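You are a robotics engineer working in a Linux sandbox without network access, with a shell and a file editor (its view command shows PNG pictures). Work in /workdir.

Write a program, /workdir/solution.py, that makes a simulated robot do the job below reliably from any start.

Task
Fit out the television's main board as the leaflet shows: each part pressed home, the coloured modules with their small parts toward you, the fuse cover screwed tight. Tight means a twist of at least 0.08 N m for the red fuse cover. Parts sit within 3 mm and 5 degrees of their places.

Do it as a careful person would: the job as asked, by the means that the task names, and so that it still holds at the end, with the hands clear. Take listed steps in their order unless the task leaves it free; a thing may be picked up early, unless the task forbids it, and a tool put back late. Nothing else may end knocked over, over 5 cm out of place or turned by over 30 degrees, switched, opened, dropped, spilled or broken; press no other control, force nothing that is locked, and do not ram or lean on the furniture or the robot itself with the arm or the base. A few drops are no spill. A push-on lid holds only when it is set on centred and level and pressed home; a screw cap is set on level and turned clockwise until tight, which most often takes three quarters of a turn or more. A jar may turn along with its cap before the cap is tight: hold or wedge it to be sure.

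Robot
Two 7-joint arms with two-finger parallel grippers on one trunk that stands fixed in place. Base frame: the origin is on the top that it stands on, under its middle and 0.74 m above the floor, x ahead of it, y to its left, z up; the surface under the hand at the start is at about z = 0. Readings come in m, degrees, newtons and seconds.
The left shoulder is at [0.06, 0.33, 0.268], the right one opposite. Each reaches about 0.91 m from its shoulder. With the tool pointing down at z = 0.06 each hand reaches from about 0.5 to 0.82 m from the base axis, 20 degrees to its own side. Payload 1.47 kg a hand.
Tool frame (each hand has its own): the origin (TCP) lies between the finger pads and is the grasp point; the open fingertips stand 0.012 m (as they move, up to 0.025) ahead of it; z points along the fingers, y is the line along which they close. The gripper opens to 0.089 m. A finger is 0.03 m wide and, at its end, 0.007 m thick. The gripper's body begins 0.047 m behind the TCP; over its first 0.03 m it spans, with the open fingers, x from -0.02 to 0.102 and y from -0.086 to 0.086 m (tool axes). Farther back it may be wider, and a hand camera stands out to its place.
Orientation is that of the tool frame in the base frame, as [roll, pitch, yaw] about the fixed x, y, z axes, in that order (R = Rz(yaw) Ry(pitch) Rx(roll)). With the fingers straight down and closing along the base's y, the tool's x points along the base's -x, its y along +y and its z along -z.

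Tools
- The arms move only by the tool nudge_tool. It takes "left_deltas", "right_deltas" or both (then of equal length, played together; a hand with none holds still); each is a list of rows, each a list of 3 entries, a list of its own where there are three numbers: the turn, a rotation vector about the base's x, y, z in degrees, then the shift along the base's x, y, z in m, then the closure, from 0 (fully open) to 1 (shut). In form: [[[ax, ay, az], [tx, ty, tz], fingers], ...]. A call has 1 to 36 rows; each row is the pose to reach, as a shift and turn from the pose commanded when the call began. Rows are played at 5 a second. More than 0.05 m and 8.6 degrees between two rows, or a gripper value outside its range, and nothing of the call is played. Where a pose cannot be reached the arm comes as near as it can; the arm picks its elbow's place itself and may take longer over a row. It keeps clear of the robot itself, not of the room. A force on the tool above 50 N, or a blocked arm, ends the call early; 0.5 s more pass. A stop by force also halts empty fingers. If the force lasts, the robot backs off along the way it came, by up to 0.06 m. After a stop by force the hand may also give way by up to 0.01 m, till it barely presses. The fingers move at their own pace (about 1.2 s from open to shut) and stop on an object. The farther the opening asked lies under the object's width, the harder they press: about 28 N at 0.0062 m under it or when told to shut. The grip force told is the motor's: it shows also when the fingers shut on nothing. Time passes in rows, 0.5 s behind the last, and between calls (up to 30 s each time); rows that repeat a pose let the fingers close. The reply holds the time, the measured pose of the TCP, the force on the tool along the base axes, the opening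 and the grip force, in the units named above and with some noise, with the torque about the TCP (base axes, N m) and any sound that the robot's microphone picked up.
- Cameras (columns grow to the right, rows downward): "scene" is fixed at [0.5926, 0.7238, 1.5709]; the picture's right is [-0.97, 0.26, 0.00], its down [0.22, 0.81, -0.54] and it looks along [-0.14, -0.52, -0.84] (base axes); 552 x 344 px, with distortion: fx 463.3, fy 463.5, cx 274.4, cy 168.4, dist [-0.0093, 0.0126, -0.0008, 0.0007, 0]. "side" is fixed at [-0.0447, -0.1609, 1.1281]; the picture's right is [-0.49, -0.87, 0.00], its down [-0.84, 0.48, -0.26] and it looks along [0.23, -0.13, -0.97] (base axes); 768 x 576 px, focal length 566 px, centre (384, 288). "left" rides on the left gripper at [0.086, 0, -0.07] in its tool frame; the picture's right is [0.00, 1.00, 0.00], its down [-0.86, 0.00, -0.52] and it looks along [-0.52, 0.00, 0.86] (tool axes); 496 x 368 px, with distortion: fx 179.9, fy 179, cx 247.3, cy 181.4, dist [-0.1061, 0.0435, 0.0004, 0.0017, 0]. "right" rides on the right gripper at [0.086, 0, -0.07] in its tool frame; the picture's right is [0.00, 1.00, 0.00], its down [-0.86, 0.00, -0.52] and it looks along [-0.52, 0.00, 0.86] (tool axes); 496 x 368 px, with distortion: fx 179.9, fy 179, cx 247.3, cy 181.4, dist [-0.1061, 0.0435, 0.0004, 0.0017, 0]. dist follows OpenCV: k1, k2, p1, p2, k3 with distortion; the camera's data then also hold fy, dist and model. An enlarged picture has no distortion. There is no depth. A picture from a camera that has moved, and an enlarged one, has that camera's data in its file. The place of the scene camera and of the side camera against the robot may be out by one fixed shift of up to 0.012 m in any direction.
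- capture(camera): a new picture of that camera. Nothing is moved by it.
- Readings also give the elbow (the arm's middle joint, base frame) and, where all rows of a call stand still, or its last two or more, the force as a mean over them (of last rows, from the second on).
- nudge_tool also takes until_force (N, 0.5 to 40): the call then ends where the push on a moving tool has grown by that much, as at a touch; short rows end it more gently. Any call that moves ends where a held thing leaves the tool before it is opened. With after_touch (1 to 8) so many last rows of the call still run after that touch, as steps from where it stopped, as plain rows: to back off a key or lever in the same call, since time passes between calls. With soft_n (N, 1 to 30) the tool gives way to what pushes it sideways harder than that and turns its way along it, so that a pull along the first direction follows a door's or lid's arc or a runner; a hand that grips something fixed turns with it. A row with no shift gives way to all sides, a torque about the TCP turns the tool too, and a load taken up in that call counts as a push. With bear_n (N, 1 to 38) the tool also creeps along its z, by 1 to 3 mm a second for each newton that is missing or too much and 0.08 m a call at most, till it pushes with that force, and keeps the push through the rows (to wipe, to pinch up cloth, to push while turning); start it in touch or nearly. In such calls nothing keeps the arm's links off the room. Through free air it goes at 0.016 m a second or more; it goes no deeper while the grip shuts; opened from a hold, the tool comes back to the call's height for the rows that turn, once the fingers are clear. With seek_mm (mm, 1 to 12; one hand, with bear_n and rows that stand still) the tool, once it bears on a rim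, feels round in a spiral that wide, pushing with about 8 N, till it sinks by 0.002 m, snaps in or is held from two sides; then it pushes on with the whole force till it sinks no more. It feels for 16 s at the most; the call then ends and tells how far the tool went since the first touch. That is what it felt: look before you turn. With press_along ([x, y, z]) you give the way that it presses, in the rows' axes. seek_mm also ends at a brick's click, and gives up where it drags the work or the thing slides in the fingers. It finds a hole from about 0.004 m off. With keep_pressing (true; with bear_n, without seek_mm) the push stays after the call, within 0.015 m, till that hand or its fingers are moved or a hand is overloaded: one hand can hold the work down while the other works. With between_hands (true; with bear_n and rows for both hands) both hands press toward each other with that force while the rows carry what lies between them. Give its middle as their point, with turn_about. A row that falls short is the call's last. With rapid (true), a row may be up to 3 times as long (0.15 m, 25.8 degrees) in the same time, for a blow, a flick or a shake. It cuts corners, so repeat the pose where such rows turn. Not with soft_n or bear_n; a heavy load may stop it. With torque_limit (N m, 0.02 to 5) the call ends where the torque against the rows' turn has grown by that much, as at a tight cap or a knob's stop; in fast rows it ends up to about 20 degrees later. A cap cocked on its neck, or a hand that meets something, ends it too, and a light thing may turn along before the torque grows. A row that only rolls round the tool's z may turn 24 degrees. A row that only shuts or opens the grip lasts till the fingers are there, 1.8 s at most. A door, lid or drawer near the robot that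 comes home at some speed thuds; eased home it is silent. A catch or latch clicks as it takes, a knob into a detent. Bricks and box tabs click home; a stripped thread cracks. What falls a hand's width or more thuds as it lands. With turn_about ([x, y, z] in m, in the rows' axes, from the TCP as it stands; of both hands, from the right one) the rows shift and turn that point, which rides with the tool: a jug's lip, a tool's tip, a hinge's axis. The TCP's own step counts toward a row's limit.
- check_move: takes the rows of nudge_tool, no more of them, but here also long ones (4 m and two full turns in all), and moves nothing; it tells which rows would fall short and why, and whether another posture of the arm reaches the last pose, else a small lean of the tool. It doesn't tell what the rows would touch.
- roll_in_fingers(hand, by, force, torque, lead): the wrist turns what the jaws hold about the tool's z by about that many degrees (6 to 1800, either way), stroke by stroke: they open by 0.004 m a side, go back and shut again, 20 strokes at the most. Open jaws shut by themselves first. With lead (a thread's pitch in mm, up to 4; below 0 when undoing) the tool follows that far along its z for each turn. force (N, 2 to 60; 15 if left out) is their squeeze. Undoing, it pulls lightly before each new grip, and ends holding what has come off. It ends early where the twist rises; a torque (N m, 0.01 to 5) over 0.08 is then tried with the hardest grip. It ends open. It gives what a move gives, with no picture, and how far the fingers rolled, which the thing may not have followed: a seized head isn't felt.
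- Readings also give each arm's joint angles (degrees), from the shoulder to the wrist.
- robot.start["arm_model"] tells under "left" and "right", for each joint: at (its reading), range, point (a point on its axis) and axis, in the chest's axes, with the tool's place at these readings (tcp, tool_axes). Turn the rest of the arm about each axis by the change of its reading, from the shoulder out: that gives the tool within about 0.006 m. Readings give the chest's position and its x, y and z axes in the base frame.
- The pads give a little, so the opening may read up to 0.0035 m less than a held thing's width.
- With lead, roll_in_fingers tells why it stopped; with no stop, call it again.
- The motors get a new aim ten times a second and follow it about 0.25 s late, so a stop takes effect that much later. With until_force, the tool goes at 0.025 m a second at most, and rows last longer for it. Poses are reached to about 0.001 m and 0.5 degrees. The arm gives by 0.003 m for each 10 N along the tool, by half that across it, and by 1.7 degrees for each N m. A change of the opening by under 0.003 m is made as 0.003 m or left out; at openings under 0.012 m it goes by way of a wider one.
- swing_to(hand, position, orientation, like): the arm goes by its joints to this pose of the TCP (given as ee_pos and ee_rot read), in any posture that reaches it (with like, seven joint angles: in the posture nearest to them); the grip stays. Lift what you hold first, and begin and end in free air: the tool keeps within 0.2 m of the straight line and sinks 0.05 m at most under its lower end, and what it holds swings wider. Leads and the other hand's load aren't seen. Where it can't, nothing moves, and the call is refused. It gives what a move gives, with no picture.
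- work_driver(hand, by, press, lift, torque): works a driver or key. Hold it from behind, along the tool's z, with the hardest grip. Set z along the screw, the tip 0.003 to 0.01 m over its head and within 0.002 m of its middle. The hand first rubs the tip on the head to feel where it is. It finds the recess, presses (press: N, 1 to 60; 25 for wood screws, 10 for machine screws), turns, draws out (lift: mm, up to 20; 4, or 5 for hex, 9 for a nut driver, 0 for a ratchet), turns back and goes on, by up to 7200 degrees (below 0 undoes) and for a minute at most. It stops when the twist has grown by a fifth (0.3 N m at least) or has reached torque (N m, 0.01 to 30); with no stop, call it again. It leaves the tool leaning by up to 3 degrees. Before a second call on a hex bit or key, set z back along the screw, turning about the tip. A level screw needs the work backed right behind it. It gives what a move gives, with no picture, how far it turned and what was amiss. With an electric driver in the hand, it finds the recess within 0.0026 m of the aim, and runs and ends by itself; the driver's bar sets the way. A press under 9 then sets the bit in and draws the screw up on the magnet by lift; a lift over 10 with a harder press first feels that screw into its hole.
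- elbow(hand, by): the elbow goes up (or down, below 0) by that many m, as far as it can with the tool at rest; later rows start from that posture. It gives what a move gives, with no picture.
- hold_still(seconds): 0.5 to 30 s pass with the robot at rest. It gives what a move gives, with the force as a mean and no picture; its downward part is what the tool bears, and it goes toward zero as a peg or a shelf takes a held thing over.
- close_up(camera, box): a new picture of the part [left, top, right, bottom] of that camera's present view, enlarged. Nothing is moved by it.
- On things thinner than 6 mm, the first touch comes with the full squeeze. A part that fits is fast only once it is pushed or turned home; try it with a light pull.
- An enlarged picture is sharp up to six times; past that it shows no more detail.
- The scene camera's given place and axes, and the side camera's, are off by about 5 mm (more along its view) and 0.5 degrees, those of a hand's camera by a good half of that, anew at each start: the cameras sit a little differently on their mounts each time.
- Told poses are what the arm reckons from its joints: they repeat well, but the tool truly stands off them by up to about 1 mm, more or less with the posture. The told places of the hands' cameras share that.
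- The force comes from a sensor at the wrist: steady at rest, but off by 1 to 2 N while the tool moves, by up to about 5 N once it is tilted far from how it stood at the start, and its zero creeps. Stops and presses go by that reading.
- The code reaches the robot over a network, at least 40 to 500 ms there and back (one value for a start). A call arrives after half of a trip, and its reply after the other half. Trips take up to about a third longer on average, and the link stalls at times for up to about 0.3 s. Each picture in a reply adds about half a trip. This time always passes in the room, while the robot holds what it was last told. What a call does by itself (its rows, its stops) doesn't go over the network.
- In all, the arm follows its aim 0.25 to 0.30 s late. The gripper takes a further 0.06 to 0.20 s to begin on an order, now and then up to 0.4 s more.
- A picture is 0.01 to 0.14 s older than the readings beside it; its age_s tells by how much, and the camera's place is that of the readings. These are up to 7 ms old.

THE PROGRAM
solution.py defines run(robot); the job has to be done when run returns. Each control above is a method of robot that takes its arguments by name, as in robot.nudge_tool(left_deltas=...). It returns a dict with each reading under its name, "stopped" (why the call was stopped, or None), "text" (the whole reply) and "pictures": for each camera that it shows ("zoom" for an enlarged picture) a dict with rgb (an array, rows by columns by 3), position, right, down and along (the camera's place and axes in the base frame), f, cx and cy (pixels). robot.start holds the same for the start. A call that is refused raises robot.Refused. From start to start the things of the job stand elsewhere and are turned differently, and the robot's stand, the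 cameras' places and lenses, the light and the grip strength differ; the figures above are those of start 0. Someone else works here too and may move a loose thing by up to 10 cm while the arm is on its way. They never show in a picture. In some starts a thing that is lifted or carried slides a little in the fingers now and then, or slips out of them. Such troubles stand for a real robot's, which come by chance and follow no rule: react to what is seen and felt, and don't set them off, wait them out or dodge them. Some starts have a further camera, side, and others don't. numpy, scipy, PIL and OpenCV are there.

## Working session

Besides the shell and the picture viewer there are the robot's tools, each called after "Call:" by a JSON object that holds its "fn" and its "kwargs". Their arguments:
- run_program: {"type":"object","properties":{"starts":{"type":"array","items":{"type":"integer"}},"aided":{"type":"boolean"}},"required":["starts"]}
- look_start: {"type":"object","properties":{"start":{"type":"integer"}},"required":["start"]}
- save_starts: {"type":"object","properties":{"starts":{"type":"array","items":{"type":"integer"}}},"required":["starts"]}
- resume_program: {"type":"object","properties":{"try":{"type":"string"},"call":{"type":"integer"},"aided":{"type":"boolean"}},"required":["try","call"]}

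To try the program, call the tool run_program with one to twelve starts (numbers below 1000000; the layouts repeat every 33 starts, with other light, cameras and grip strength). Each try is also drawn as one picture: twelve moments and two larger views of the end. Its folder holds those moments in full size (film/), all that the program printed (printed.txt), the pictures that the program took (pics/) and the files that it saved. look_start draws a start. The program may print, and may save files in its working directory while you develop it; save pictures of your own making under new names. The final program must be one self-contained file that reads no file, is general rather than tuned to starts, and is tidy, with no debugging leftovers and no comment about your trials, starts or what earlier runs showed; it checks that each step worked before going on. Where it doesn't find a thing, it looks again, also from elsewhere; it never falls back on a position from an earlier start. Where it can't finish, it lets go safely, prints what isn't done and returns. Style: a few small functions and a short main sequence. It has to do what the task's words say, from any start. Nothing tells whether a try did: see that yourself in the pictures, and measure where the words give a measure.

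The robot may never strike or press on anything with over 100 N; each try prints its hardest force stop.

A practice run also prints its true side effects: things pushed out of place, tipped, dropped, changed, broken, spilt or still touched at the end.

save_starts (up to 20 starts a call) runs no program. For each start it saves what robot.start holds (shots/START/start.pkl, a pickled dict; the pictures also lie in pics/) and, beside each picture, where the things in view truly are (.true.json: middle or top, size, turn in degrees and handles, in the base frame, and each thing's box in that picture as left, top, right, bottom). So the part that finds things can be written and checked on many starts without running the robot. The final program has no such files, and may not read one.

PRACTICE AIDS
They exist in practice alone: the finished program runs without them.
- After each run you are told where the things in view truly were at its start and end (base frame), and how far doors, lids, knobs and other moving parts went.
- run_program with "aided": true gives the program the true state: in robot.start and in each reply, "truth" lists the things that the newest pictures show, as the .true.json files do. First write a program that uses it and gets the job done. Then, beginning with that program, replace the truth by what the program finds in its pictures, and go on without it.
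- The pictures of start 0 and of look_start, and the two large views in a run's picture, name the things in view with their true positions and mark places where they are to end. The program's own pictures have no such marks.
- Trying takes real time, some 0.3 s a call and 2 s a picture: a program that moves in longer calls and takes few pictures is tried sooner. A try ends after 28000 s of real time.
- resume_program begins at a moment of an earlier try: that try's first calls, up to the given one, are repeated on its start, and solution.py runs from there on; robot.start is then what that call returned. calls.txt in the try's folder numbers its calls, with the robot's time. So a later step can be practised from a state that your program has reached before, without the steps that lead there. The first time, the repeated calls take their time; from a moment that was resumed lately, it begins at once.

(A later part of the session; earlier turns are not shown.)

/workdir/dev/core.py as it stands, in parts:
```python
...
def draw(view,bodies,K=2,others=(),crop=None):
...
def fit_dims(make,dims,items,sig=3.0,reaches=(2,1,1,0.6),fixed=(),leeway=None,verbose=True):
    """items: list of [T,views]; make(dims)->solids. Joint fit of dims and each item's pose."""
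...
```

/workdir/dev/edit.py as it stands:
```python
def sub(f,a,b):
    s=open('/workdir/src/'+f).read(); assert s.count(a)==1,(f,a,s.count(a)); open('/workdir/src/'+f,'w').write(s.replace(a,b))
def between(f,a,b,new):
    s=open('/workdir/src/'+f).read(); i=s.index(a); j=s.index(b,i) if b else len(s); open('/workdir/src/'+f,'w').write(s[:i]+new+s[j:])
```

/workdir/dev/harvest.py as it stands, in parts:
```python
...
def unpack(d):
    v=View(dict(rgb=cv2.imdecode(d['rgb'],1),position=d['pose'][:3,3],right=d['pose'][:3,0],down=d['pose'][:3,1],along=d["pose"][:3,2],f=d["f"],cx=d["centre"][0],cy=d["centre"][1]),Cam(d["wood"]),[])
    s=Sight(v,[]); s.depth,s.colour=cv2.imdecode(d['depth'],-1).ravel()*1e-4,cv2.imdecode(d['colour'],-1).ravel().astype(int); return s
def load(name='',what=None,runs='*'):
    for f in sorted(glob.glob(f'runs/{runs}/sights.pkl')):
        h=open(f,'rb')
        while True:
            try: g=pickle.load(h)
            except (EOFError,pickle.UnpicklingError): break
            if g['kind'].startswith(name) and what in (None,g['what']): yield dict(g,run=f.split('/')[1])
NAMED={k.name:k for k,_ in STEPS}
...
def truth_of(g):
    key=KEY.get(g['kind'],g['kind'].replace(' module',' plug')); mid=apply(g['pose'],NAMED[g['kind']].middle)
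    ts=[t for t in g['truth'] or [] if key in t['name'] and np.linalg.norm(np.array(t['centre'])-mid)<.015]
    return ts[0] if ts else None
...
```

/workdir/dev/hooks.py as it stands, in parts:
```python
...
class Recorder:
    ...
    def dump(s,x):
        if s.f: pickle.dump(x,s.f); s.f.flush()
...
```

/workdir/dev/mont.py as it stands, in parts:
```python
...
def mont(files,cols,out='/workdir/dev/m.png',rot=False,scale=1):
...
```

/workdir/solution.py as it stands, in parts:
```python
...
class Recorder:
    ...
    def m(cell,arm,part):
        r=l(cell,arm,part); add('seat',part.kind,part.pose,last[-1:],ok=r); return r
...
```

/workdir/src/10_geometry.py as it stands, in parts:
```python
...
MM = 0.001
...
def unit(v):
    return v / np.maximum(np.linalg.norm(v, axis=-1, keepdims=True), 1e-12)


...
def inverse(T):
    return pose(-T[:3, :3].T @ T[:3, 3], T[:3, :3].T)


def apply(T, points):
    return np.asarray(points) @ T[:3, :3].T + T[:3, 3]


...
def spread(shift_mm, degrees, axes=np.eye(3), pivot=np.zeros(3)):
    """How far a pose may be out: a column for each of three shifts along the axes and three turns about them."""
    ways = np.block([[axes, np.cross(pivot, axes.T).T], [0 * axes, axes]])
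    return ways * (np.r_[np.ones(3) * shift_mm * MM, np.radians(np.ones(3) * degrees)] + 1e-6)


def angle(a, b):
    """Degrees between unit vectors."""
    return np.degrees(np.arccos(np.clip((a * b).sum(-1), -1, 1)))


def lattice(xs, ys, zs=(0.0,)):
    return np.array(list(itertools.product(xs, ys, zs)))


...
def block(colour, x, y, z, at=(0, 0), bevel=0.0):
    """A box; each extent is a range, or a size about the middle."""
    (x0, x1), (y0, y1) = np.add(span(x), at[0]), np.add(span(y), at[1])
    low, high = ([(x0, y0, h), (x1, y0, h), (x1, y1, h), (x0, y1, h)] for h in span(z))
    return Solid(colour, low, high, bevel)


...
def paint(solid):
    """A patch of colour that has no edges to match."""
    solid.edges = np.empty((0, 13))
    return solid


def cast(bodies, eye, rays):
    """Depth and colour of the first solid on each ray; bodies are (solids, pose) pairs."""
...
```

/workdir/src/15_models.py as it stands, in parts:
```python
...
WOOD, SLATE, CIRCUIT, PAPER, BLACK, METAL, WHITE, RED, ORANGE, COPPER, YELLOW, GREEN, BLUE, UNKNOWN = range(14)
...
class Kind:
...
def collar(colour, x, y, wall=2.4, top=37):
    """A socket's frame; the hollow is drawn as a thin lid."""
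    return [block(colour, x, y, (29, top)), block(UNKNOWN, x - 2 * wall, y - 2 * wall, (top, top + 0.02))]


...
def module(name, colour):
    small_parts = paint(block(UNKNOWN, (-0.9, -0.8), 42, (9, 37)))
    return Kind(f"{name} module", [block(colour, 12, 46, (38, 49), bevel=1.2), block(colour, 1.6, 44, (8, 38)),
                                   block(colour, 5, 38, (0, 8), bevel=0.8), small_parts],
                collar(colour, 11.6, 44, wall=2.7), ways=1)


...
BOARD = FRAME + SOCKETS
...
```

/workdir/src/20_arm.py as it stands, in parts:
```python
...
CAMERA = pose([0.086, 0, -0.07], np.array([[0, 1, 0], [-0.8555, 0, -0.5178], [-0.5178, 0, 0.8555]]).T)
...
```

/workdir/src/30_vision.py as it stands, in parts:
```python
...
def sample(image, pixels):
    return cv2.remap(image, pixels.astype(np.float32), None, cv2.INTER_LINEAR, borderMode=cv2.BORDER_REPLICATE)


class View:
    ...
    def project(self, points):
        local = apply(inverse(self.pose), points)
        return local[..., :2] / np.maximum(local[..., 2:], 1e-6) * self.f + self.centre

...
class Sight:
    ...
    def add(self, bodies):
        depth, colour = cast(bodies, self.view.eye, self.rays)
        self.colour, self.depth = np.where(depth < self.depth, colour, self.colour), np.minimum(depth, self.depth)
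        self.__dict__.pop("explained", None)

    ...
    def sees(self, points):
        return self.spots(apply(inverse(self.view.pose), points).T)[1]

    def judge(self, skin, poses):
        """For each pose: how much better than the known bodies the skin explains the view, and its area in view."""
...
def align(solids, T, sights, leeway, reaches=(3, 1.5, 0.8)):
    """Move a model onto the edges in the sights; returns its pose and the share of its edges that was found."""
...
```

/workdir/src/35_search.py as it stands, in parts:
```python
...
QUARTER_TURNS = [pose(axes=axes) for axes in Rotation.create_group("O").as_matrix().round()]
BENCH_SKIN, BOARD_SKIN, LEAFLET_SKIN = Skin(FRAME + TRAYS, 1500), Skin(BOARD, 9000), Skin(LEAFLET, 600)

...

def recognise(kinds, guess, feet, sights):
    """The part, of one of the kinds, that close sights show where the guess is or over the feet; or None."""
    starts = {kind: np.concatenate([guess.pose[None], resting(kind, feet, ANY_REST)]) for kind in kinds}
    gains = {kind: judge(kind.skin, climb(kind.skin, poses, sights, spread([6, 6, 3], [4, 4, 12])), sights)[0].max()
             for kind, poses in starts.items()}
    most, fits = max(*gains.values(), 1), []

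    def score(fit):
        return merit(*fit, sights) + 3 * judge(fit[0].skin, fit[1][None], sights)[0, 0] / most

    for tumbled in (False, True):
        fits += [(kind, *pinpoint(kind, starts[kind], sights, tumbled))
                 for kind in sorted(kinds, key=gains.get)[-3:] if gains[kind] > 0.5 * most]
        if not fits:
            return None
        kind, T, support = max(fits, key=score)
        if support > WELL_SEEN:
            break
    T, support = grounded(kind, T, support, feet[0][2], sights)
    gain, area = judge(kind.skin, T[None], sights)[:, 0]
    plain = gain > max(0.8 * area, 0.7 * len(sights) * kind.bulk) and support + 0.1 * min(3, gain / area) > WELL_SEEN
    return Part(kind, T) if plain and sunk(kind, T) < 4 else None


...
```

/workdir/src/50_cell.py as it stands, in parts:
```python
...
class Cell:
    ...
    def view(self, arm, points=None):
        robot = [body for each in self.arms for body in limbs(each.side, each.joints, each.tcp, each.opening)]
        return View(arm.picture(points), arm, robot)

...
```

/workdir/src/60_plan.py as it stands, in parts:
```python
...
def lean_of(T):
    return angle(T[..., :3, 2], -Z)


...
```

```bash
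cd /workdir/dev && cat harvest.py | head -60; cat t33.py; cat t43.py
```

```text
"""The close sights of recorded runs (runs/*/sights.pkl)."""
from core import *
from rec import *
def one(run):
    exec(open('dev/keep.py').read(),globals()); replay(run,patch=lambda G:keep_sights(G,f'runs/{run}/sights.pkl')); print(run,flush=True)
def unpack(d):
    v=View(dict(rgb=cv2.imdecode(d['rgb'],1),position=d['pose'][:3,3],right=d['pose'][:3,0],down=d['pose'][:3,1],along=d["pose"][:3,2],f=d["f"],cx=d["centre"][0],cy=d["centre"][1]),Cam(d["wood"]),[])
    s=Sight(v,[]); s.depth,s.colour=cv2.imdecode(d['depth'],-1).ravel()*1e-4,cv2.imdecode(d['colour'],-1).ravel().astype(int); return s
def load(name='',what=None,runs='*'):
    for f in sorted(glob.glob(f'runs/{runs}/sights.pkl')):
        h=open(f,'rb')
        while True:
            try: g=pickle.load(h)
            except (EOFError,pickle.UnpicklingError): break
            if g['kind'].startswith(name) and what in (None,g['what']): yield dict(g,run=f.split('/')[1])
NAMED={k.name:k for k,_ in STEPS}
KEY={'flyback transformer':'flyback','power transformer':'power','fuse':'long fuse','fuse cover':'cover','tuner':'tuner'}
def truth_of(g):
    key=KEY.get(g['kind'],g['kind'].replace(' module',' plug')); mid=apply(g['pose'],NAMED[g['kind']].middle)
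    ts=[t for t in g['truth'] or [] if key in t['name'] and np.linalg.norm(np.array(t['centre'])-mid)<.015]
    return ts[0] if ts else None
if __name__=='__main__': one(sys.argv[1])
from harvest import *
def test(g):
    k=NAMED[g['kind']]; ss=[unpack(d) for d in g['sights']]; t=truth_of(g); guess=Part(NAMED[g.get('guess_kind',g['kind'])],g['guess']); log=[]
    p0=pinpoint
    def pp(kind,*a):
        r=p0(kind,*a); ga=judge(kind.skin,r[0][None],ss)[:,0]; log.append((kind.name[:7],round(r[1],2),round(merit(kind,*r,ss),1),round(ga[0]/(ga[1]+1),1))); return r
    G=recognise.__globals__; G['pinpoint']=pp; t0=time.process_time()
    z=apply(g['pose'],k.corners)[:,2].min()
    r=recognise([NAMED[n] for n in g.get('kinds',[g['kind']])],guess,g.get('feet',[guess.middle*[1,1,0]+Z*(0 if z<.004 else .006 if z<.012 else .029)]),ss); G['pinpoint']=p0
    same=r and r.kind is k; tr=r and truth_of(dict(g,kind=r.kind.name,pose=r.pose))
    return g['run'],g['call'],k.name,bool(t),r.kind.name if r else None,misfit(k,r.pose,g['pose'])*[1e3,1e3,1] if same else None,[tuple(map(lambda x:x if isinstance(x,str) else float(x),l)) for l in log],(r.middle-tr['centre'])*1e3 if tr else None,time.process_time()-t0
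def one(run): return [test(g) for g in load('','free',run)]
if __name__=='__main__':
    from multiprocessing import Pool
    D=[f.split('/')[1] for a in sys.argv[1:] for f in sorted(glob.glob(f'runs/{a}'))]; R=sum(Pool(2,maxtasksperchild=1).map(one,D,1),[]); pickle.dump(R,open('/tmp/R.pkl','wb'))
    print(len(R),'cpu',np.percentile([r[-1] for r in R],[50,100]),'rejected false',sum(not r[3] and not r[4] for r in R))
    for r in R:
        if not r[3] and not r[4]: continue
        if r[4]!=r[2] or (r[5]>[2,2,8]).any() or (r[7] is not None and np.abs(r[7]).max()>3): print(*r[:6],r[7],r[6][-4:])
from harvest import *
ims=[]
for g in load('fuse','free','023_start339'):
    if g['call'] not in (1596,1634,1787,3502,3590,4177): continue
    ss=[unpack(d) for d in g['sights']]; t=truth_of(g); T=g['pose']
    print(g['call'],'eyes',[((s.view.eye-T[:3,3])*1e3).round() for s in ss],'angle %.0f'%angle(*[unit(s.view.eye-T[:3,3]) for s in ss[:2]]),'floor',g['feet'][0][2],'at',T[:3,3]*1e3,t and t['centre'])
    T0,s0=align(FUSE.solids,T,ss,spread(1,1)); T1,s1=grounded(FUSE,T0,0,g['feet'][0][2],ss); print('  ',s0,s1,T1[:3,3]*1e3,judge(FUSE.skin,np.array([T0,T1]),ss))
    for s in ss:
        im=draw(s.view,[(FUSE.solids,T1)],K=3,crop=60); f=260/max(im.shape); ims.append(cv2.resize(im,None,fx=f,fy=f,interpolation=cv2.INTER_AREA))
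mont(ims,6)
```

```bash
cd /workdir/dev && cat core.py | head -50; cat > t45.py <<'EOF'
# held modules: errors of prior and result, in the module's frame
from harvest import *
rows=[]
for g in load('','held','025*'):
    k=NAMED[g['kind']]; t=truth_of(g)
    if 'module' not in k.name or not t: continue
    tool=inverse(g['pose'])@g['tcp']
    if abs(tool[1,1])<.9: continue
    e=lambda T:(apply(T,k.middle)-t['centre'])@T[:3,:3]*1e3
    tl=lambda T:angle(T[:3,2],Z)
    cam=apply(tool,CAMERA[:3,3])-k.middle
    rows.append((k.name[:3],round(lean_of(tool)),round(angle(unit(cam),Z)),e(g['guess']),e(g['pose']),round(tl(g['guess'])),round(tl(g['pose'])),t['tilt'],g['run'][4:],g['call']))
for r in sorted(rows,key=lambda r:r[1:3]):
    if r[1]<65: print(*r)
EOF
cd /workdir; export OMP_NUM_THREADS=1; python3 dev/t45.py
```

```text
import glob,json,pickle,sys,time
sys.path.insert(0,'/workdir/dev')
for _f in sorted(glob.glob('/workdir/src/[0-8]*.py')): exec(compile(open(_f).read(),_f,'exec'))
from mont import mont
np.set_printoptions(precision=2,suppress=True,linewidth=200)
def pic(f):
    d=json.load(open(f[:-4]+'.json')); d['rgb']=cv2.imread(f)[...,::-1].copy(); return d
def draw(view,bodies,K=2,others=(),crop=None):
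    sight=Sight(view,list(others))
    im=cv2.resize(view.rgb[...,::-1].astype(np.uint8),None,fx=K,fy=K,interpolation=cv2.INTER_CUBIC); allp=[]
    for solids,T in bodies:
        e=Edges(sight,solids,T,1); p,w=e.points,e.weight
        uv=(view.project(apply(T,p))+0.5)*K-0.5; allp+=list(uv)
        for q,ww in zip(uv,w): cv2.circle(im,tuple(int(round(c*16)) for c in q),14,(0,255,0) if ww>.7 else (255,0,255),-1,cv2.LINE_AA,4)
    if crop and allp:
        lo=np.maximum(np.min(allp,0)-crop,0).astype(int); hi=(np.max(allp,0)+crop).astype(int); im=im[lo[1]:hi[1],lo[0]:hi[0]]
    return im
def fit_dims(make,dims,items,sig=3.0,reaches=(2,1,1,0.6),fixed=(),leeway=None,verbose=True):
    """items: list of [T,views]; make(dims)->solids. Joint fit of dims and each item's pose."""
    keys=[k for k in dims if k not in fixed]; dims=dict(dims); d0=dict(dims); n=len(keys)
    leeway=spread([5,5,0.3],[.1,.1,5]) if leeway is None else leeway; leeway=leeway.diagonal(); T0=[it[0] for it in items]
    for reach in reaches:
        base=make(dims); pert=[make({**dims,k:dims[k]+1e-3}) for k in keys]; rows=[]
        for ii,(T,views) in enumerate(items):
            for v in views:
                eye=apply(inverse(T),v.eye)
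                def pts(solids):
                    out=[]
                    for s,b in zip(solids,base):
                        if s.edges.shape!=b.edges.shape: s=b
                        o=s.outline(eye); ob=b.outline(eye)
                        if len(o[0])!=len(ob[0]): o=ob
                        out.append(o[0]+o[1])
                    return np.concatenate(out)
                allp=pts(base); v.sight=getattr(v,'sight',None) or Sight(v,list(getattr(v,'others',()))); e=Edges(v.sight,base,T,reach); p,w=e.points,e.weight
                if len(p)<5: continue
                from scipy.spatial import cKDTree
                idx=cKDTree(allp).query(p)[1]
                width,pix,nor,where,st=e.width,e.pixels,e.normal,e.where,e.strength
                J=np.zeros((len(p),n+6*len(items)))
                for j in range(n):
                    ch=[i for i,(s,b) in enumerate(zip(pert[j],base)) if s.edges.shape!=b.edges.shape or s.bevel!=b.bevel or not np.array_equal(s.edges,b.edges)]
                    if ch: J[:,j]=((v.project(apply(T,pts([pert[j][i] if i in ch else base[i] for i in range(len(base))])[idx]))-pix)*nor).sum(1)/1e-3
                for j in range(6): J[:,n+6*ii+j]=((v.project(apply(displaced(T,np.eye(6)[j]*1e-6),p))-pix)*nor).sum(1)/1e-6
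                rows.append((J,where,st,w,width))
        x=np.zeros(n+6*len(items)); pw=np.r_[np.full(n,sig),np.tile(leeway,len(items))]**-2.
        xp=np.r_[[d0[k]-dims[k] for k in keys],np.concatenate([step_between(it[0],t0) for it,t0 in zip(items,T0)])]
        for narrow in (.6,.5,.4,.35,.3,.3,.3,.3):
            A=np.diag(pw); b=pw*(xp-x); fs=0;tt=0
            for J,where,st,w,width in rows:
whi 11 30 [ 6.14 -0.56 -4.54] [ 6.17 -0.44 -4.02] 0 8 15 start377 1525
whi 11 30 [ 5.91 -0.77 -4.37] [ 5.55 -0.99 -4.17] 0 0 7 start377 1534
whi 11 30 [ 6.35 -0.6  -3.87] [ 6.26 -0.88 -3.45] 0 0 7 start377 1544
blu 16 56 [-1.35  0.36  1.84] [-1.04 -0.02  1.7 ] 0 1 2 start381 337
whi 19 22 [ 2.45 -0.24  1.3 ] [ 4.97 -0.85 -1.12] 0 5 4 start377 1507
blu 42 80 [3.56 0.29 2.46] [1.63 0.68 3.22] 0 3 1 start370 355
blu 42 81 [ 0.98 -0.2   1.4 ] [-0.39 -0.88  0.01] 0 3 1 start386 395
red 43 81 [ 1.48 -0.13  0.85] [0.61 0.36 0.08] 1 1 0 start365 1405
yel 44 81 [ 1.37 -1.03  1.46] [-0.04 -0.41  0.83] 0 1 2 start386 678
blu 44 82 [1.16 0.16 1.27] [0.89 1.06 1.84] 0 2 1 start374 634
blu 46 82 [1.34 0.02 1.34] [-0.81 -0.54 -0.19] 0 1 1 start386 334
blu 46 83 [0.65 0.42 0.87] [0.94 0.19 0.35] 0 1 1 start386 467
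yel 46 83 [ 1.44 -0.15  0.71] [ 1.06 -1.03  0.21] 0 1 1 start391 781
red 46 84 [ 1.79 -0.23  1.47] [ 1.27 -0.24  1.17] 0 1 1 start386 1137
red 46 87 [-1.77 -0.67  6.14] [-2.45 -0.2   6.45] 0 1 16 start374 1314
yel 47 85 [0.48 0.76 1.22] [0.91 0.14 0.54] 0 2 1 start391 1051
red 47 85 [1.34 0.06 0.52] [ 1.15 -0.56 -0.44] 0 2 1 start391 1349
red 47 87 [-1.12  1.51  0.89] [-1.47  0.7   0.49] 0 2 1 start365 1313
blu 49 89 [ 2.98  0.83 -0.31] [1.62 0.21 1.33] 0 4 1 start365 589
blu 50 8 [ 1.71 -0.8  -1.17] [-0.41 -0.65  0.31] 1 10 8 start377 346
gre 57 14 [ 0.62 -0.4   1.17] [ 0.79  0.05 -3.16] 0 4 3 start381 1522
red 58 15 [-0.66 -0.59  0.37] [-0.89 -0.02 -2.43] 0 2 2 start374 1159
gre 59 16 [ 8.77 -0.26 -3.42] [ 8.03 -0.51 -3.81] 0 1 27 start374 2140
red 59 17 [ 0.18 -0.22  0.65] [ 1.54  0.38 -0.15] 0 1 0 start365 1521
yel 59 17 [ 0.61 -0.48  1.19] [-0.52 -0.11  1.35] 0 1 1 start386 850
yel 59 18 [ 0.77 -0.48  0.2 ] [-0.06 -0.75  0.4 ] 0 0 1 start391 859
blu 60 16 [-0.7   0.54  2.5 ] [-1.33 -0.25  1.39] 0 0 1 start365 481
yel 60 17 [0.13 0.08 1.06] [ 0.98  0.5  -1.78] 1 0 1 start377 878
yel 60 17 [ 0.78  0.03 -0.43] [ 0.77 -0.11 -1.3 ] 0 1 1 start386 780
red 60 17 [-0.23 -0.59 -0.46] [ 0.54 -0.49 -1.22] 0 0 1 start386 1210
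red 60 17 [ 0.39 -0.4   1.22] [ 1.53 -0.57 -2.01] 0 0 1 start391 1217
red 60 18 [ 0.5  -0.38 -0.97] [-0.02 -0.3  -1.47] 0 1 1 start391 1285
gre 60 18 [ 0.81 -0.44  0.63] [ 0.63 -0.6   0.69] 0 0 1 start391 2181
gre 60 19 [-0.28  0.1   0.63] [-0.61 -0.23  0.04] 0 0 1 start391 2083
whi 61 18 [-0.6   0.46  1.34] [-0.7   0.69  1.08] 0 1 1 start366 1200
blu 61 18 [0.08 0.06 1.18] [-3.05 -0.2  -6.13] 0 1 1 start374 406
red 61 18 [-0.85  0.8  -0.3 ] [-0.94  0.33 -4.23] 0 1 2 start381 578
red 61 18 [-0.19  0.52 -1.51] [ 0.4  -0.43 -1.42] 0 1 1 start381 819
yel 62 20 [ 0.63 -0.09  2.1 ] [ 0.27 -0.65  2.6 ] 1 2 1 start391 928
```

```bash
cd /workdir; export OMP_NUM_THREADS=1; cat dev/t34.py; cat > dev/t46.py <<'EOF'
# t46.py run:call ... raw and fitted crops of kept sights (any kind of entry)
from harvest import *
ims=[]; size=int(sys.argv[1])
for a in sys.argv[2:]:
    run,call=a.split(':')
    for g in load('',None,run):
        if abs(g['call']-int(call))>0: continue
        k=NAMED[g['kind']]; t=truth_of(g)
        for d in g['sights']:
            s=unpack(d); print(a,g['what'],k.name,'gain',judge(k.skin,g['pose'][None],[s])[:,0],'sup %.2f'%align(k.solids,g['pose'],[s],spread(.01,.01),(.8,))[1])
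            for im in (s.view.rgb[...,::-1].astype(np.uint8),draw(s.view,[(k.solids,g['pose'])],K=2)):
                f=size/max(im.shape); ims.append(cv2.resize(im,None,fx=f,fy=f,interpolation=cv2.INTER_AREA))
mont(ims,4)
EOF
python3 dev/t46.py 380 025_start377:1507 025_start377:1534 025_start365:1587 025_start377:1491
```

```text
from harvest import *
ims=[]; G=recognise.__globals__; p0=pinpoint
for a in sys.argv[1:]:
    run,call=a.split(':'); g=[g for g in load('','free',run) if g['call']==int(call)][0]
    ss=[unpack(d) for d in g['sights']]; fits=[]
    def pp(kind,*a):
        r=p0(kind,*a); ga=judge(kind.skin,r[0][None],ss)[:,0]; fits.append((merit(kind,*r,ss),kind,r[0]))
        print('  ',kind.name,'sup %.2f merit %.1f'%(r[1],fits[-1][0]),ga.round(),'bulk %.0f low %.1f'%(kind.bulk,apply(r[0],kind.corners)[:,2].min()*1e3),apply(r[0],kind.middle)*1e3,r[0][:3,2]); return r
    G['pinpoint']=pp; print(a,truth_of(g),[s.view.eye for s in ss])
    r=recognise([NAMED[k] for k in g['kinds']],Part(NAMED[g['guess_kind']],g['guess']),g['feet'],ss); print('  ->',r and r.kind.name)
    _,k,T=(0,r.kind,r.pose) if r else max(fits,key=lambda f:f[0]) if fits else (0,NAMED[g['guess_kind']],g['guess'])
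    for s in ss:
        im=draw(s.view,[(k.solids,T)],K=2); f=400/max(im.shape); ims.append(cv2.resize(im,None,fx=f,fy=f,interpolation=cv2.INTER_AREA))
mont(ims,4)
025_start377:1507 held white module gain [2951.53 1361.29] sup 0.49
025_start377:1534 held white module gain [2822.94 1595.18] sup 0.54
025_start365:1587 free white module gain [-1171.57  1657.33] sup 0.11
025_start365:1587 free white module gain [ 379.45 1664.78] sup 0.11
025_start377:1491 free white module gain [6065.87 2077.85] sup 0.45
025_start377:1491 free white module gain [2559.43 1295.51] sup 0.59
```

View /workdir/dev/m.png

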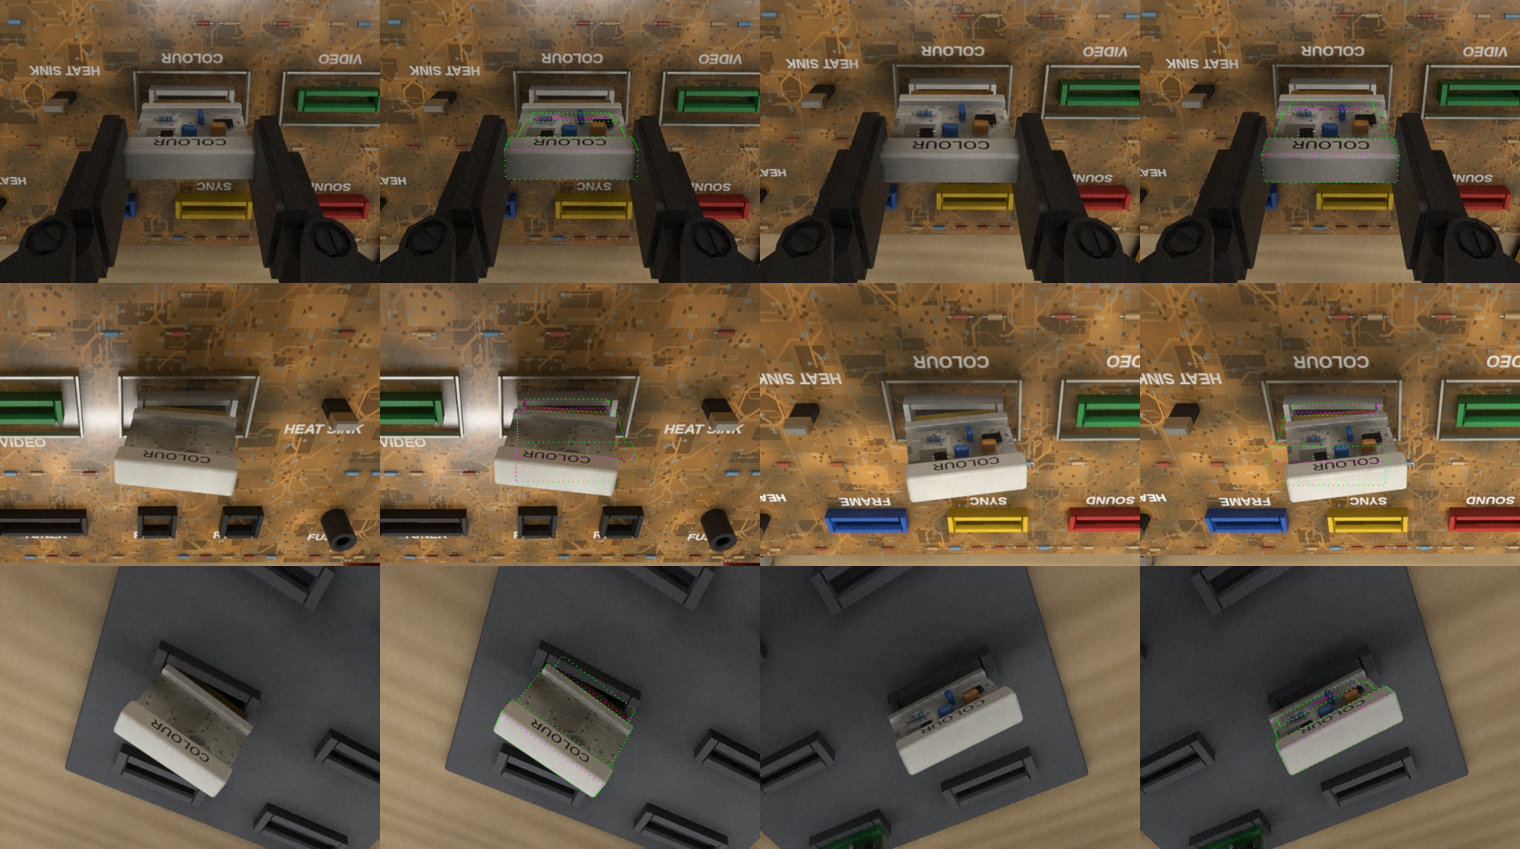

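```bash
cd /workdir; export OMP_NUM_THREADS=1; cat > dev/t47.py <<'EOF'
# views of modules, chosen by direction in the module's frame
from harvest import *
want=[unit(np.array(v,float)) for v in [(1,0,0),(-1,0,0),(1,0,-1),(-1,0,-1),(1,1.2,0),(-1,1.2,0),(0.3,1,-.3),(0,0,-1),(-.5,-1,-.5),(0,1,.5),(1,0,.7),(-1,0,.7)]]
best=[(1e9,None)]*len(want)
for g in load('',None,'025*'):
    k=NAMED[g['kind']]
    if 'module' not in k.name or not truth_of(g) or not g.get('found',True): continue
    for d in g['sights']:
        e=apply(inverse(g['pose']),d['pose'][:3,3])-k.middle
        for i,w in enumerate(want):
            c=min(angle(unit(e),w),angle(unit(e*[1,-1,1]),w))+60*np.linalg.norm(e)+3*(k.name[0] in 'wy')
            if c<best[i][0]: best[i]=(c,(g['pose'],k,d,g['run'],g['call'],unit(e)))
ims=[]
for c,(T,k,d,run,call,e) in best:
    s=unpack(d); v=s.view; uv=v.project(apply(T,k.corners)); lo=np.maximum(uv.min(0)-25,0).astype(int); hi=(uv.max(0)+25).astype(int)
    im=v.rgb[lo[1]:hi[1],lo[0]:hi[0],::-1]; im=np.clip(im*1.35,0,255).astype(np.uint8); f=440/max(im.shape); ims.append(cv2.resize(im,None,fx=f,fy=f,interpolation=cv2.INTER_CUBIC)); print(run,call,k.name,e)
mont(ims,4)
EOF
python3 dev/t47.py
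```

```text
025_start365 589 blue module [1.   0.01 0.  ]
025_start365 1313 red module [-1.   -0.01  0.05]
025_start365 345 blue module [ 0.73  0.01 -0.68]
025_start391 746 yellow module [-0.66  0.01 -0.75]
025_start386 363 blue module [ 0.58  0.82 -0.  ]
025_start370 858 red module [-0.55 -0.83 -0.01]
025_start386 1105 red module [ 0.34 -0.94 -0.  ]
025_start381 616 red module [ 0.39  0.02 -0.92]
025_start386 1789 green module [-0.45  0.75 -0.48]
025_start366 1505 green module [-0.01  0.61  0.79]
025_start381 337 blue module [ 0.83 -0.01  0.55]
025_start374 373 blue module [-0.87 -0.06  0.49]
```

View /workdir/dev/m.png

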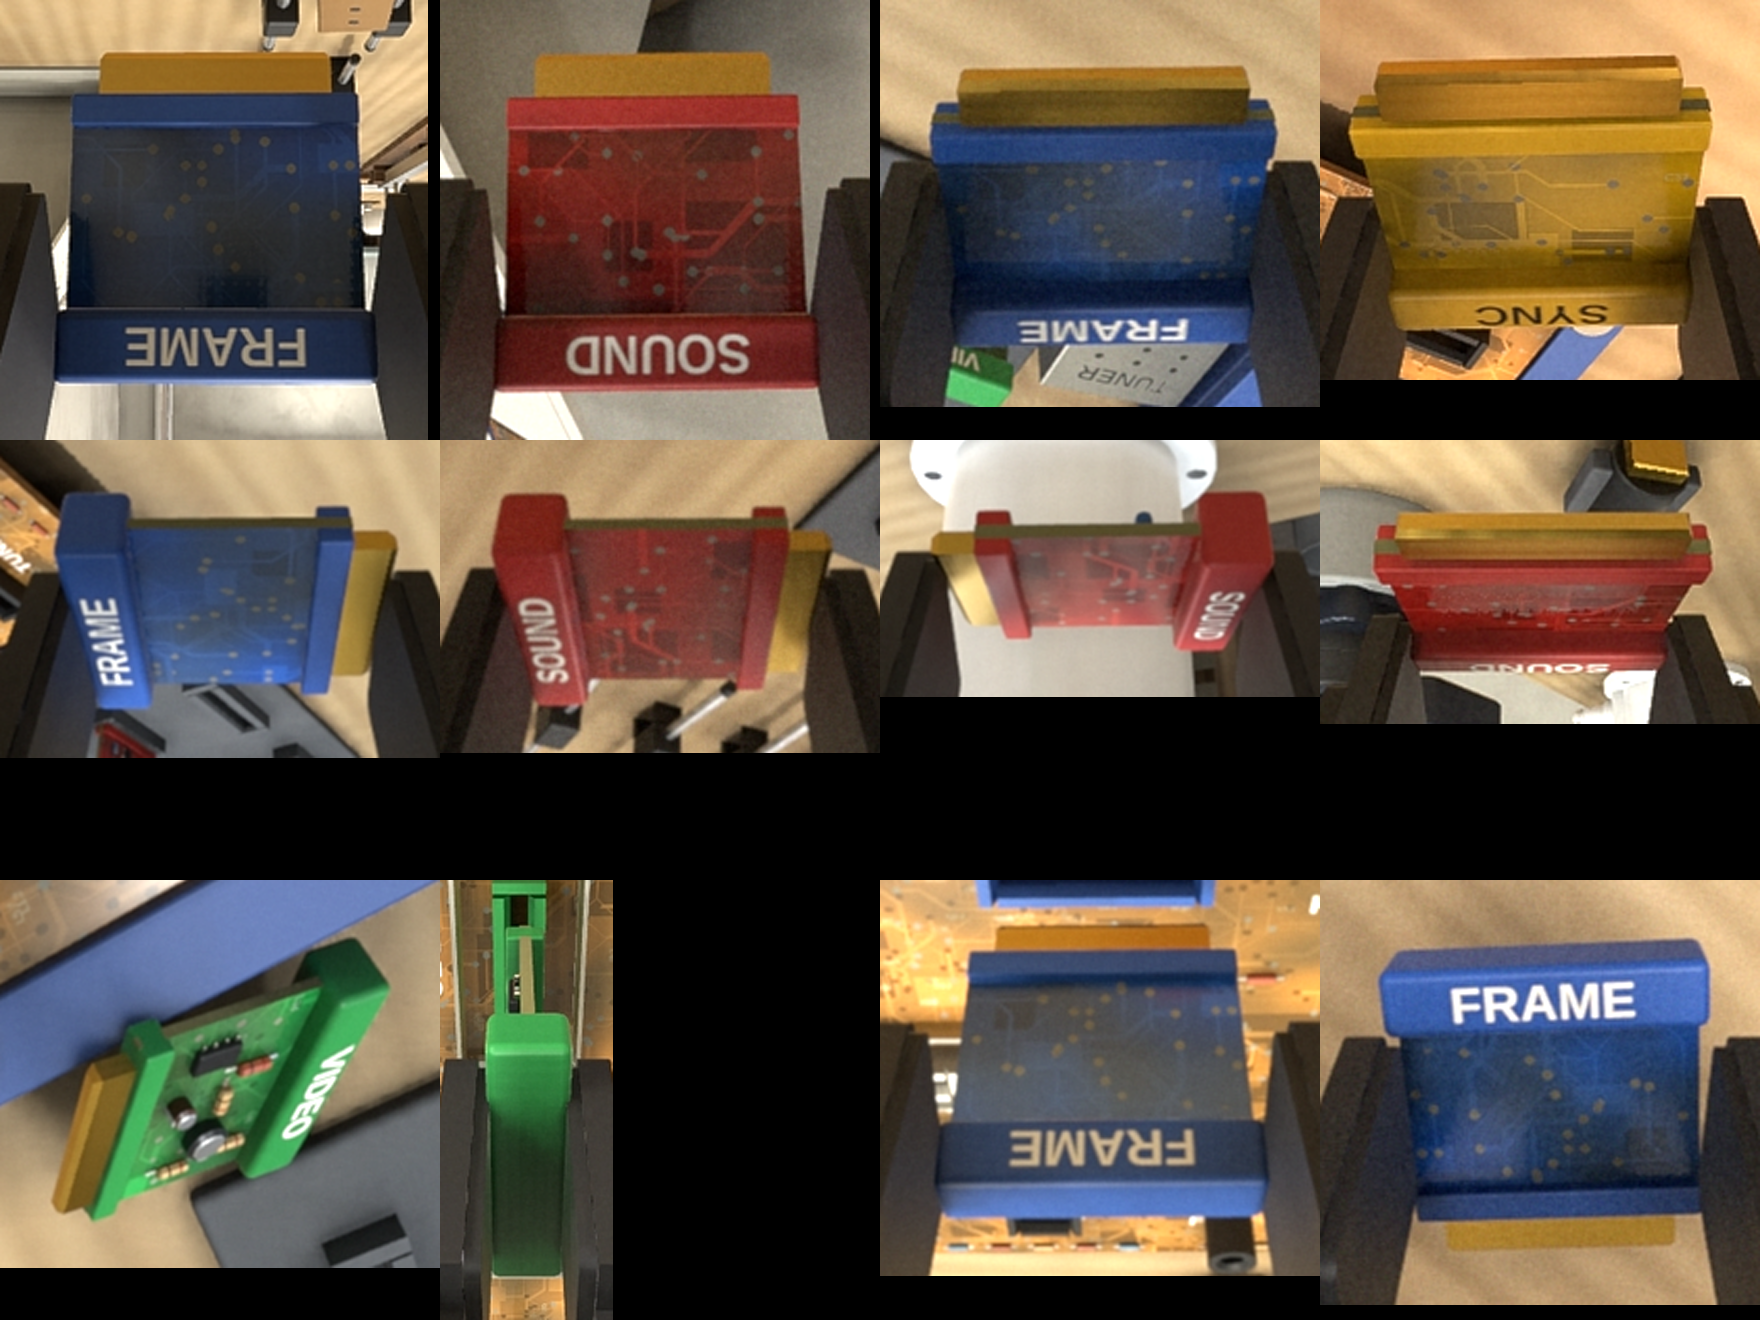

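```bash
cd /workdir; export OMP_NUM_THREADS=1; sed -n 50,80p dev/core.py; cat > dev/t48.py <<'EOF'
from harvest import *
def make(d,colour=BLUE):
    rect=lambda x,y,z:[(-x/2,-y/2,z),(x/2,-y/2,z),(x/2,y/2,z),(-x/2,y/2,z)]
    return [block(colour,d['hx'],d['hy'],(d['hz'],d['top']),bevel=d['hb']),block(colour,1.6,d['cy'],(d['sz1'],d['hz'])),block(colour,d['sx'],d['sy'],(d['sz0'],d['sz1']),bevel=.4),
            block(YELLOW,d['tx'],d['ty'],(d['z0'],d['sz0']),bevel=d['tb'])]
dims=dict(hx=12,hy=46,hz=38,top=49,hb=1.2,cy=44,sx=7.5,sy=44,sz0=7,sz1=12,tx=5,ty=36,z0=0,tb=1.2)
items=[]; rng=np.random.default_rng(0)
for g in load('',None,'025*'):
    k=NAMED[g['kind']]; t=truth_of(g)
    if 'module' not in k.name or not t or not g.get('found',True) or g['what']=='seat': continue
    if rng.random()>(.22 if g['what']=='free' else .3) or np.abs(apply(g['pose'],k.middle)-t['centre']).max()>.002: continue
    ss=[unpack(d) for d in g['sights']]
    for s in ss: s.view.sight=s
    T,sup=align(make(dims),g['pose'],ss,spread(2,3))
    if sup>.45: items.append([T,[s.view for s in ss]])
    if len(items)>=70: break
print(len(items))
r=fit_dims(make,dims,items,fixed=('top',),leeway=spread(2,3),reaches=(1.5,1,.6,.6))
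EOF
timeout 560 python3 dev/t48.py
```

```text
            for J,where,st,w,width in rows:
                sg=max(.7,narrow*width); miss=where-(J@x)[:,None]; sh=st*np.exp(-.5*(miss/sg)**2); su=sh.sum(1); m=(sh*miss).sum(1)/(su+1e-9); tr=w*su/(su+.15)/(2*sg)**2
                A+=J.T@(J*tr[:,None]); b+=J.T@(m*tr); fs+=w@sh.max(1); tt+=w.sum()
            x+=np.linalg.solve(A,b)
        for j,k in enumerate(keys): dims[k]+=x[j]
        for ii,it in enumerate(items): it[0]=displaced(it[0],x[n+6*ii:n+6*ii+6])
    sd=np.sqrt(np.diag(np.linalg.inv(A)))
    if verbose: print('support %.2f'%(fs/tt),' '.join('%s=%.2f%s'%(k,dims[k],'?' if sd[j]>0.3 else '') for j,k in enumerate(keys)))
    return dims
def dataset(run):
    d=pickle.load(open(run+'/data.pkl','rb'))
    for v in d['views']: v['pic']['rgb']=cv2.imdecode(v['pic']['rgb'],1)
    return d
class Cam:
    def __init__(s,wood,mount=np.eye(4)): s.wood,s.mount,s.offset=wood,mount,np.zeros(3)
70
support 0.64 hx=11.61 hy=45.86 hz=39.31 hb=0.78 cy=44.34 sx=7.00 sy=44.22 sz0=7.02 sz1=11.87 tx=5.00? ty=36.50 z0=0.31 tb=1.10
```

```bash
cd /workdir/dev; export OMP_NUM_THREADS=1; cat > /tmp/e.py <<'EOF'
from edit import *
between('15_models.py','def module(name, colour):','MODULES = {','''def module(name, colour):
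    small_parts = paint(block(UNKNOWN, (-0.9, -0.8), 42, (13, 38)))
    return Kind(f"{name} module", [block(colour, 12, 46, (39.2, 49), bevel=1.2), block(colour, 1.6, 44.2, (12, 39.2)),
                                   block(colour, 7, 44.2, (7, 12), bevel=0.4), block(YELLOW, 5, 36.5, (0, 7), bevel=1.1),
                                   small_parts], collar(colour, 11.6, 44, wall=2.7), lean=46, ways=1)


''')
EOF
cat edit.py; PYTHONPATH=. python3 /tmp/e.py; sed -n 48,60p ../src/15_models.py; cat > t49.py <<'EOF'
# rectified card faces
from harvest import *
out=[]; rng=np.random.default_rng(0)
for g in load('','free','02[35]*'):
    k=NAMED[g['kind']]; t=truth_of(g)
    if 'module' not in k.name or not t or not g['found']: continue
    ss=[unpack(d) for d in g['sights']]
    T,sup=align(k.solids,g['pose'],ss,spread(2,3))
    for s in ss:
        e=apply(inverse(T),s.view.eye)-k.middle; side=np.sign(e[0])
        pts=np.array([[(side*.8,side*y,z) for y in np.arange(-24,24,.4)] for z in np.arange(42,9,-.4)])*MM
        im=sample(s.view.rgb,s.view.project(apply(T,pts)))
        out.append(dict(im=im.astype(np.uint8),kind=k.name,run=g['run'],call=g['call'],side=side,e=unit(e),up=T[2,2],sup=sup,yaw=t['yaw'],tilt=t['tilt']))
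pickle.dump(out,open('/tmp/faces.pkl','wb')); print(len(out))
EOF
cd ..; timeout 570 python3 dev/t49.py
```

```text
def sub(f,a,b):
    s=open('/workdir/src/'+f).read(); assert s.count(a)==1,(f,a,s.count(a)); open('/workdir/src/'+f,'w').write(s.replace(a,b))
def between(f,a,b,new):
    s=open('/workdir/src/'+f).read(); i=s.index(a); j=s.index(b,i) if b else len(s); open('/workdir/src/'+f,'w').write(s[:i]+new+s[j:])
    """A socket's frame; the hollow is drawn as a thin lid."""
    return [block(colour, x, y, (29, top)), block(UNKNOWN, x - 2 * wall, y - 2 * wall, (top, top + 0.02))]


def ring(colour, outer, inner, top):
    return [drum(colour, outer, (29, top)), drum(UNKNOWN, inner, (top, top + 0.02))]


def module(name, colour):
    small_parts = paint(block(UNKNOWN, (-0.9, -0.8), 42, (13, 38)))
    return Kind(f"{name} module", [block(colour, 12, 46, (39.2, 49), bevel=1.2), block(colour, 1.6, 44.2, (12, 39.2)),
                                   block(colour, 7, 44.2, (7, 12), bevel=0.4), block(YELLOW, 5, 36.5, (0, 7), bevel=1.1),
                                   small_parts], collar(colour, 11.6, 44, wall=2.7), lean=46, ways=1)
1040
```

```bash
cd /workdir; export OMP_NUM_THREADS=1; cat > dev/t50.py <<'EOF'
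from harvest import *
F=pickle.load(open('/tmp/faces.pkl','rb')); rng=np.random.default_rng(1); rows=[]
for name in ('blue','yellow','red','white','green'):
    fs=[f for f in F if f['kind'].startswith(name) and abs(f['e'][0])>.45]
    seen=set(); pick=[]
    for i in rng.permutation(len(fs)):
        f=fs[i]; key=(f['run'],f['up']>.7,f['side'])
        if key not in seen: seen.add(key); pick.append(f)
    pick=sorted(pick[:26],key=lambda f:(f['side'],f['up']>.7)); pick+=[pick[-1]]*(26-len(pick))
    ims=[]
    for f in pick:
        im=np.clip(f['im'][...,::-1]*1.3,0,255).astype(np.uint8).copy(); cv2.putText(im,('F' if f['side']<0 else 'b')+('u' if f['up']>.7 else ''),(2,12),0,.45,(255,0,255),1); ims.append(im)
    rows+=[np.hstack(ims[:13]),np.hstack(ims[13:])]
cv2.imwrite('dev/m.png',np.vstack(rows))
EOF
python3 dev/t50.py
```

```text
(no output)
```

View /workdir/dev/m.png

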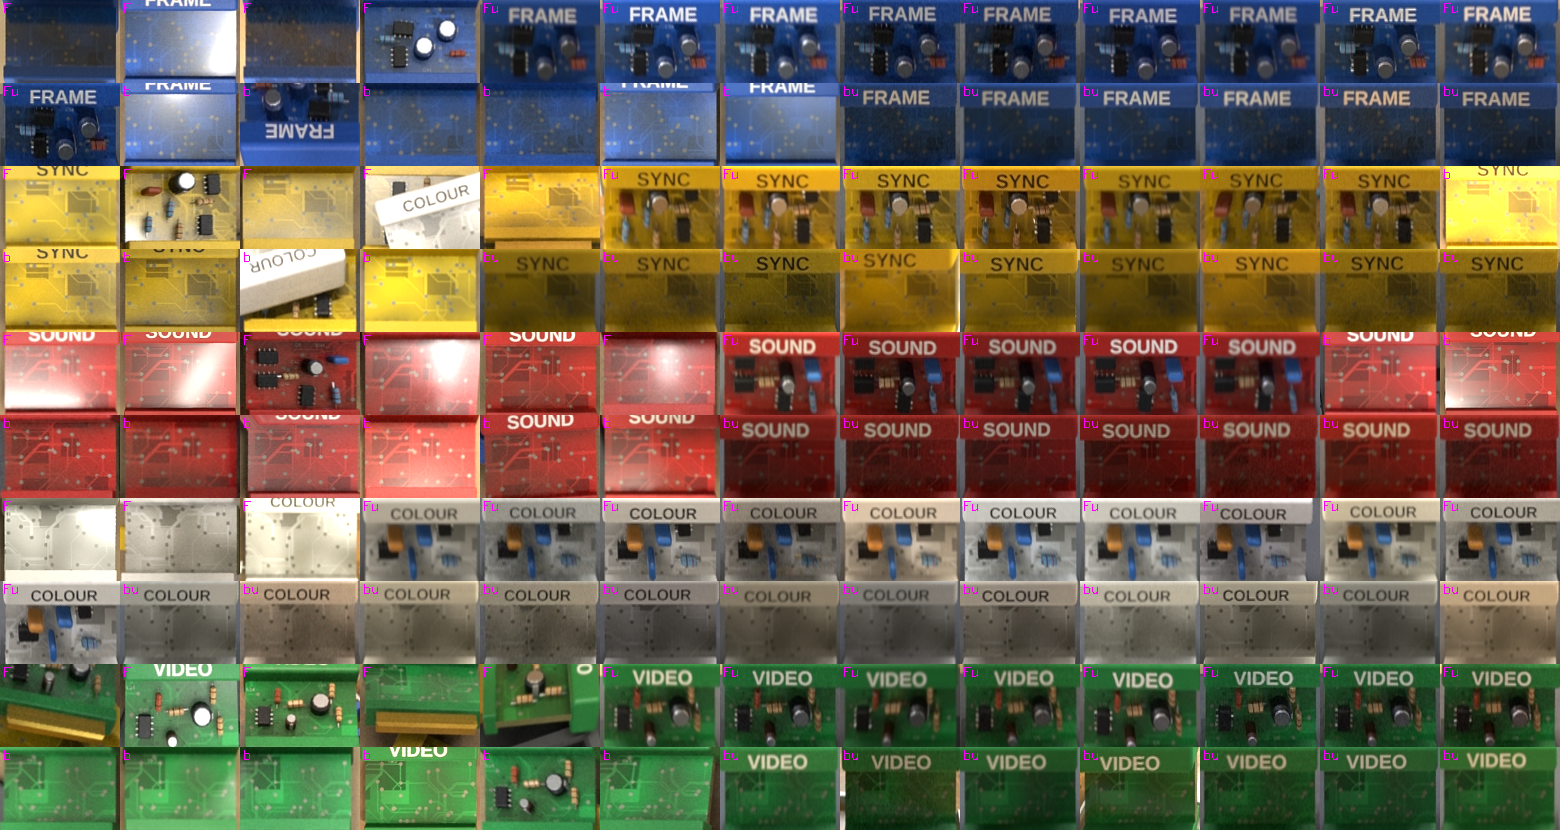

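```bash
cd /workdir/dev; export OMP_NUM_THREADS=1; cat > /tmp/e.py <<'EOF'
from edit import *
sub('35_search.py','''def recognise(kinds''','''def dapple(kind, T, sight):
    """The contrast of the spots on the side of a module's card that a sight shows, and the share of the card in view."""
    eye, spots = apply(inverse(T), sight.view.eye), CARD.reshape(-1, 3)
    depth, _ = cast([(kind.solids, np.eye(4))], eye, spots - eye)
    plain = ((1 - depth) * abs(eye[0]) < 1.2 * MM) & sight.sees(apply(T, spots))
    plain = cv2.erode(plain.reshape(CARD.shape[:2]).astype(np.float32), np.ones((5, 5)))
    level = np.dstack([np.log(sample(sight.view.rgb, sight.view.project(apply(T, CARD))) + 20), np.ones_like(plain)])
    fine, coarse = (cv2.GaussianBlur(level * plain[..., None], (0, 0), width) + 1e-9 for width in (1.2, 4))
    contrast = np.linalg.norm(fine / fine[..., 3:] - coarse / coarse[..., 3:], axis=2)
    return (contrast * plain).sum() / (plain.sum() + 1), plain.mean()


def recognise(kinds''')
sub('35_search.py','''BENCH_SKIN, BOARD''','''CARD = lattice([0], np.linspace(-19, 19, 57), np.linspace(14, 37, 35)).reshape(57, 35, 3) * MM
BENCH_SKIN, BOARD''')
EOF
PYTHONPATH=. python3 /tmp/e.py; cat > t49.py <<'EOF'
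# rectified card faces
from harvest import *
out=[]; rng=np.random.default_rng(0)
for g in load('','free','02[35]*'):
    k=NAMED[g['kind']]; t=truth_of(g)
    if 'module' not in k.name or not t or not g['found']: continue
    ss=[unpack(d) for d in g['sights']]
    T,sup=align(k.solids,g['pose'],ss,spread(2,3))
    for s in ss:
        e=apply(inverse(T),s.view.eye)-k.middle; side=np.sign(e[0])
        pts=np.array([[(side*.8,side*y,z) for y in np.arange(-24,24,.4)] for z in np.arange(42,9,-.4)])*MM
        im=sample(s.view.rgb,s.view.project(apply(T,pts)))
        out.append(dict(im=im.astype(np.uint8),kind=k.name,run=g['run'],call=g['call'],side=side,e=unit(e),up=T[2,2],sup=sup,yaw=t['yaw'],tilt=t['tilt'],d=dapple(k,T,s)))
pickle.dump(out,open('/tmp/faces.pkl','wb')); print(len(out))
EOF
cd ..; timeout 570 python3 dev/t49.py; cat > dev/t50.py <<'EOF'
from harvest import *
F=pickle.load(open('/tmp/faces.pkl','rb')); rows=[]
for name in ('blue','yellow','red','white','green'):
    fs=sorted([f for f in F if f['kind'].startswith(name) and f['d'][1]>.1],key=lambda f:f['d'][0]); d=np.array([f['d'][0] for f in fs])
    print(name,len(fs),np.histogram(d,np.arange(0,.42,.02))[0],'low cover',sum(f['kind'].startswith(name) and f['d'][1]<=.1 for f in F))
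    i=np.searchsorted(d,.11); pick=fs[max(0,i-13):i+13]; pick+=[pick[-1]]*(26-len(pick)); ims=[]
    for f in pick:
        im=np.clip(f['im'][...,::-1]*1.3,0,255).astype(np.uint8).copy(); cv2.putText(im,'%.3f %.1f'%f['d'],(2,12),0,.45,(255,0,255),1); ims.append(im)
    rows+=[np.hstack(ims[:13]),np.hstack(ims[13:])]
cv2.imwrite('dev/m.png',np.vstack(rows))
EOF
python3 dev/t50.py
```

```text
1040
blue 260 [  0  17 146  27   4   2   0   0   0   9  22  15  18   0   0   0   0   0   0   0] low cover 2
yellow 169 [ 0  5 59 54  0  0  0  0  3  1 12 34  1  0  0  0  0  0  0  0] low cover 17
red 267 [  0   5  44 145  14   2   3   1   1  11   3  26  12   0   0   0   0   0   0   0] low cover 0
white 106 [ 0 41 30  1  0  0  0  0  0  5  7 19  2  0  1  0  0  0  0  0] low cover 0
green 219 [ 0  2 50 70  3  3  2  1 20 16 40  8  4  0  0  0  0  0  0  0] low cover 0
```

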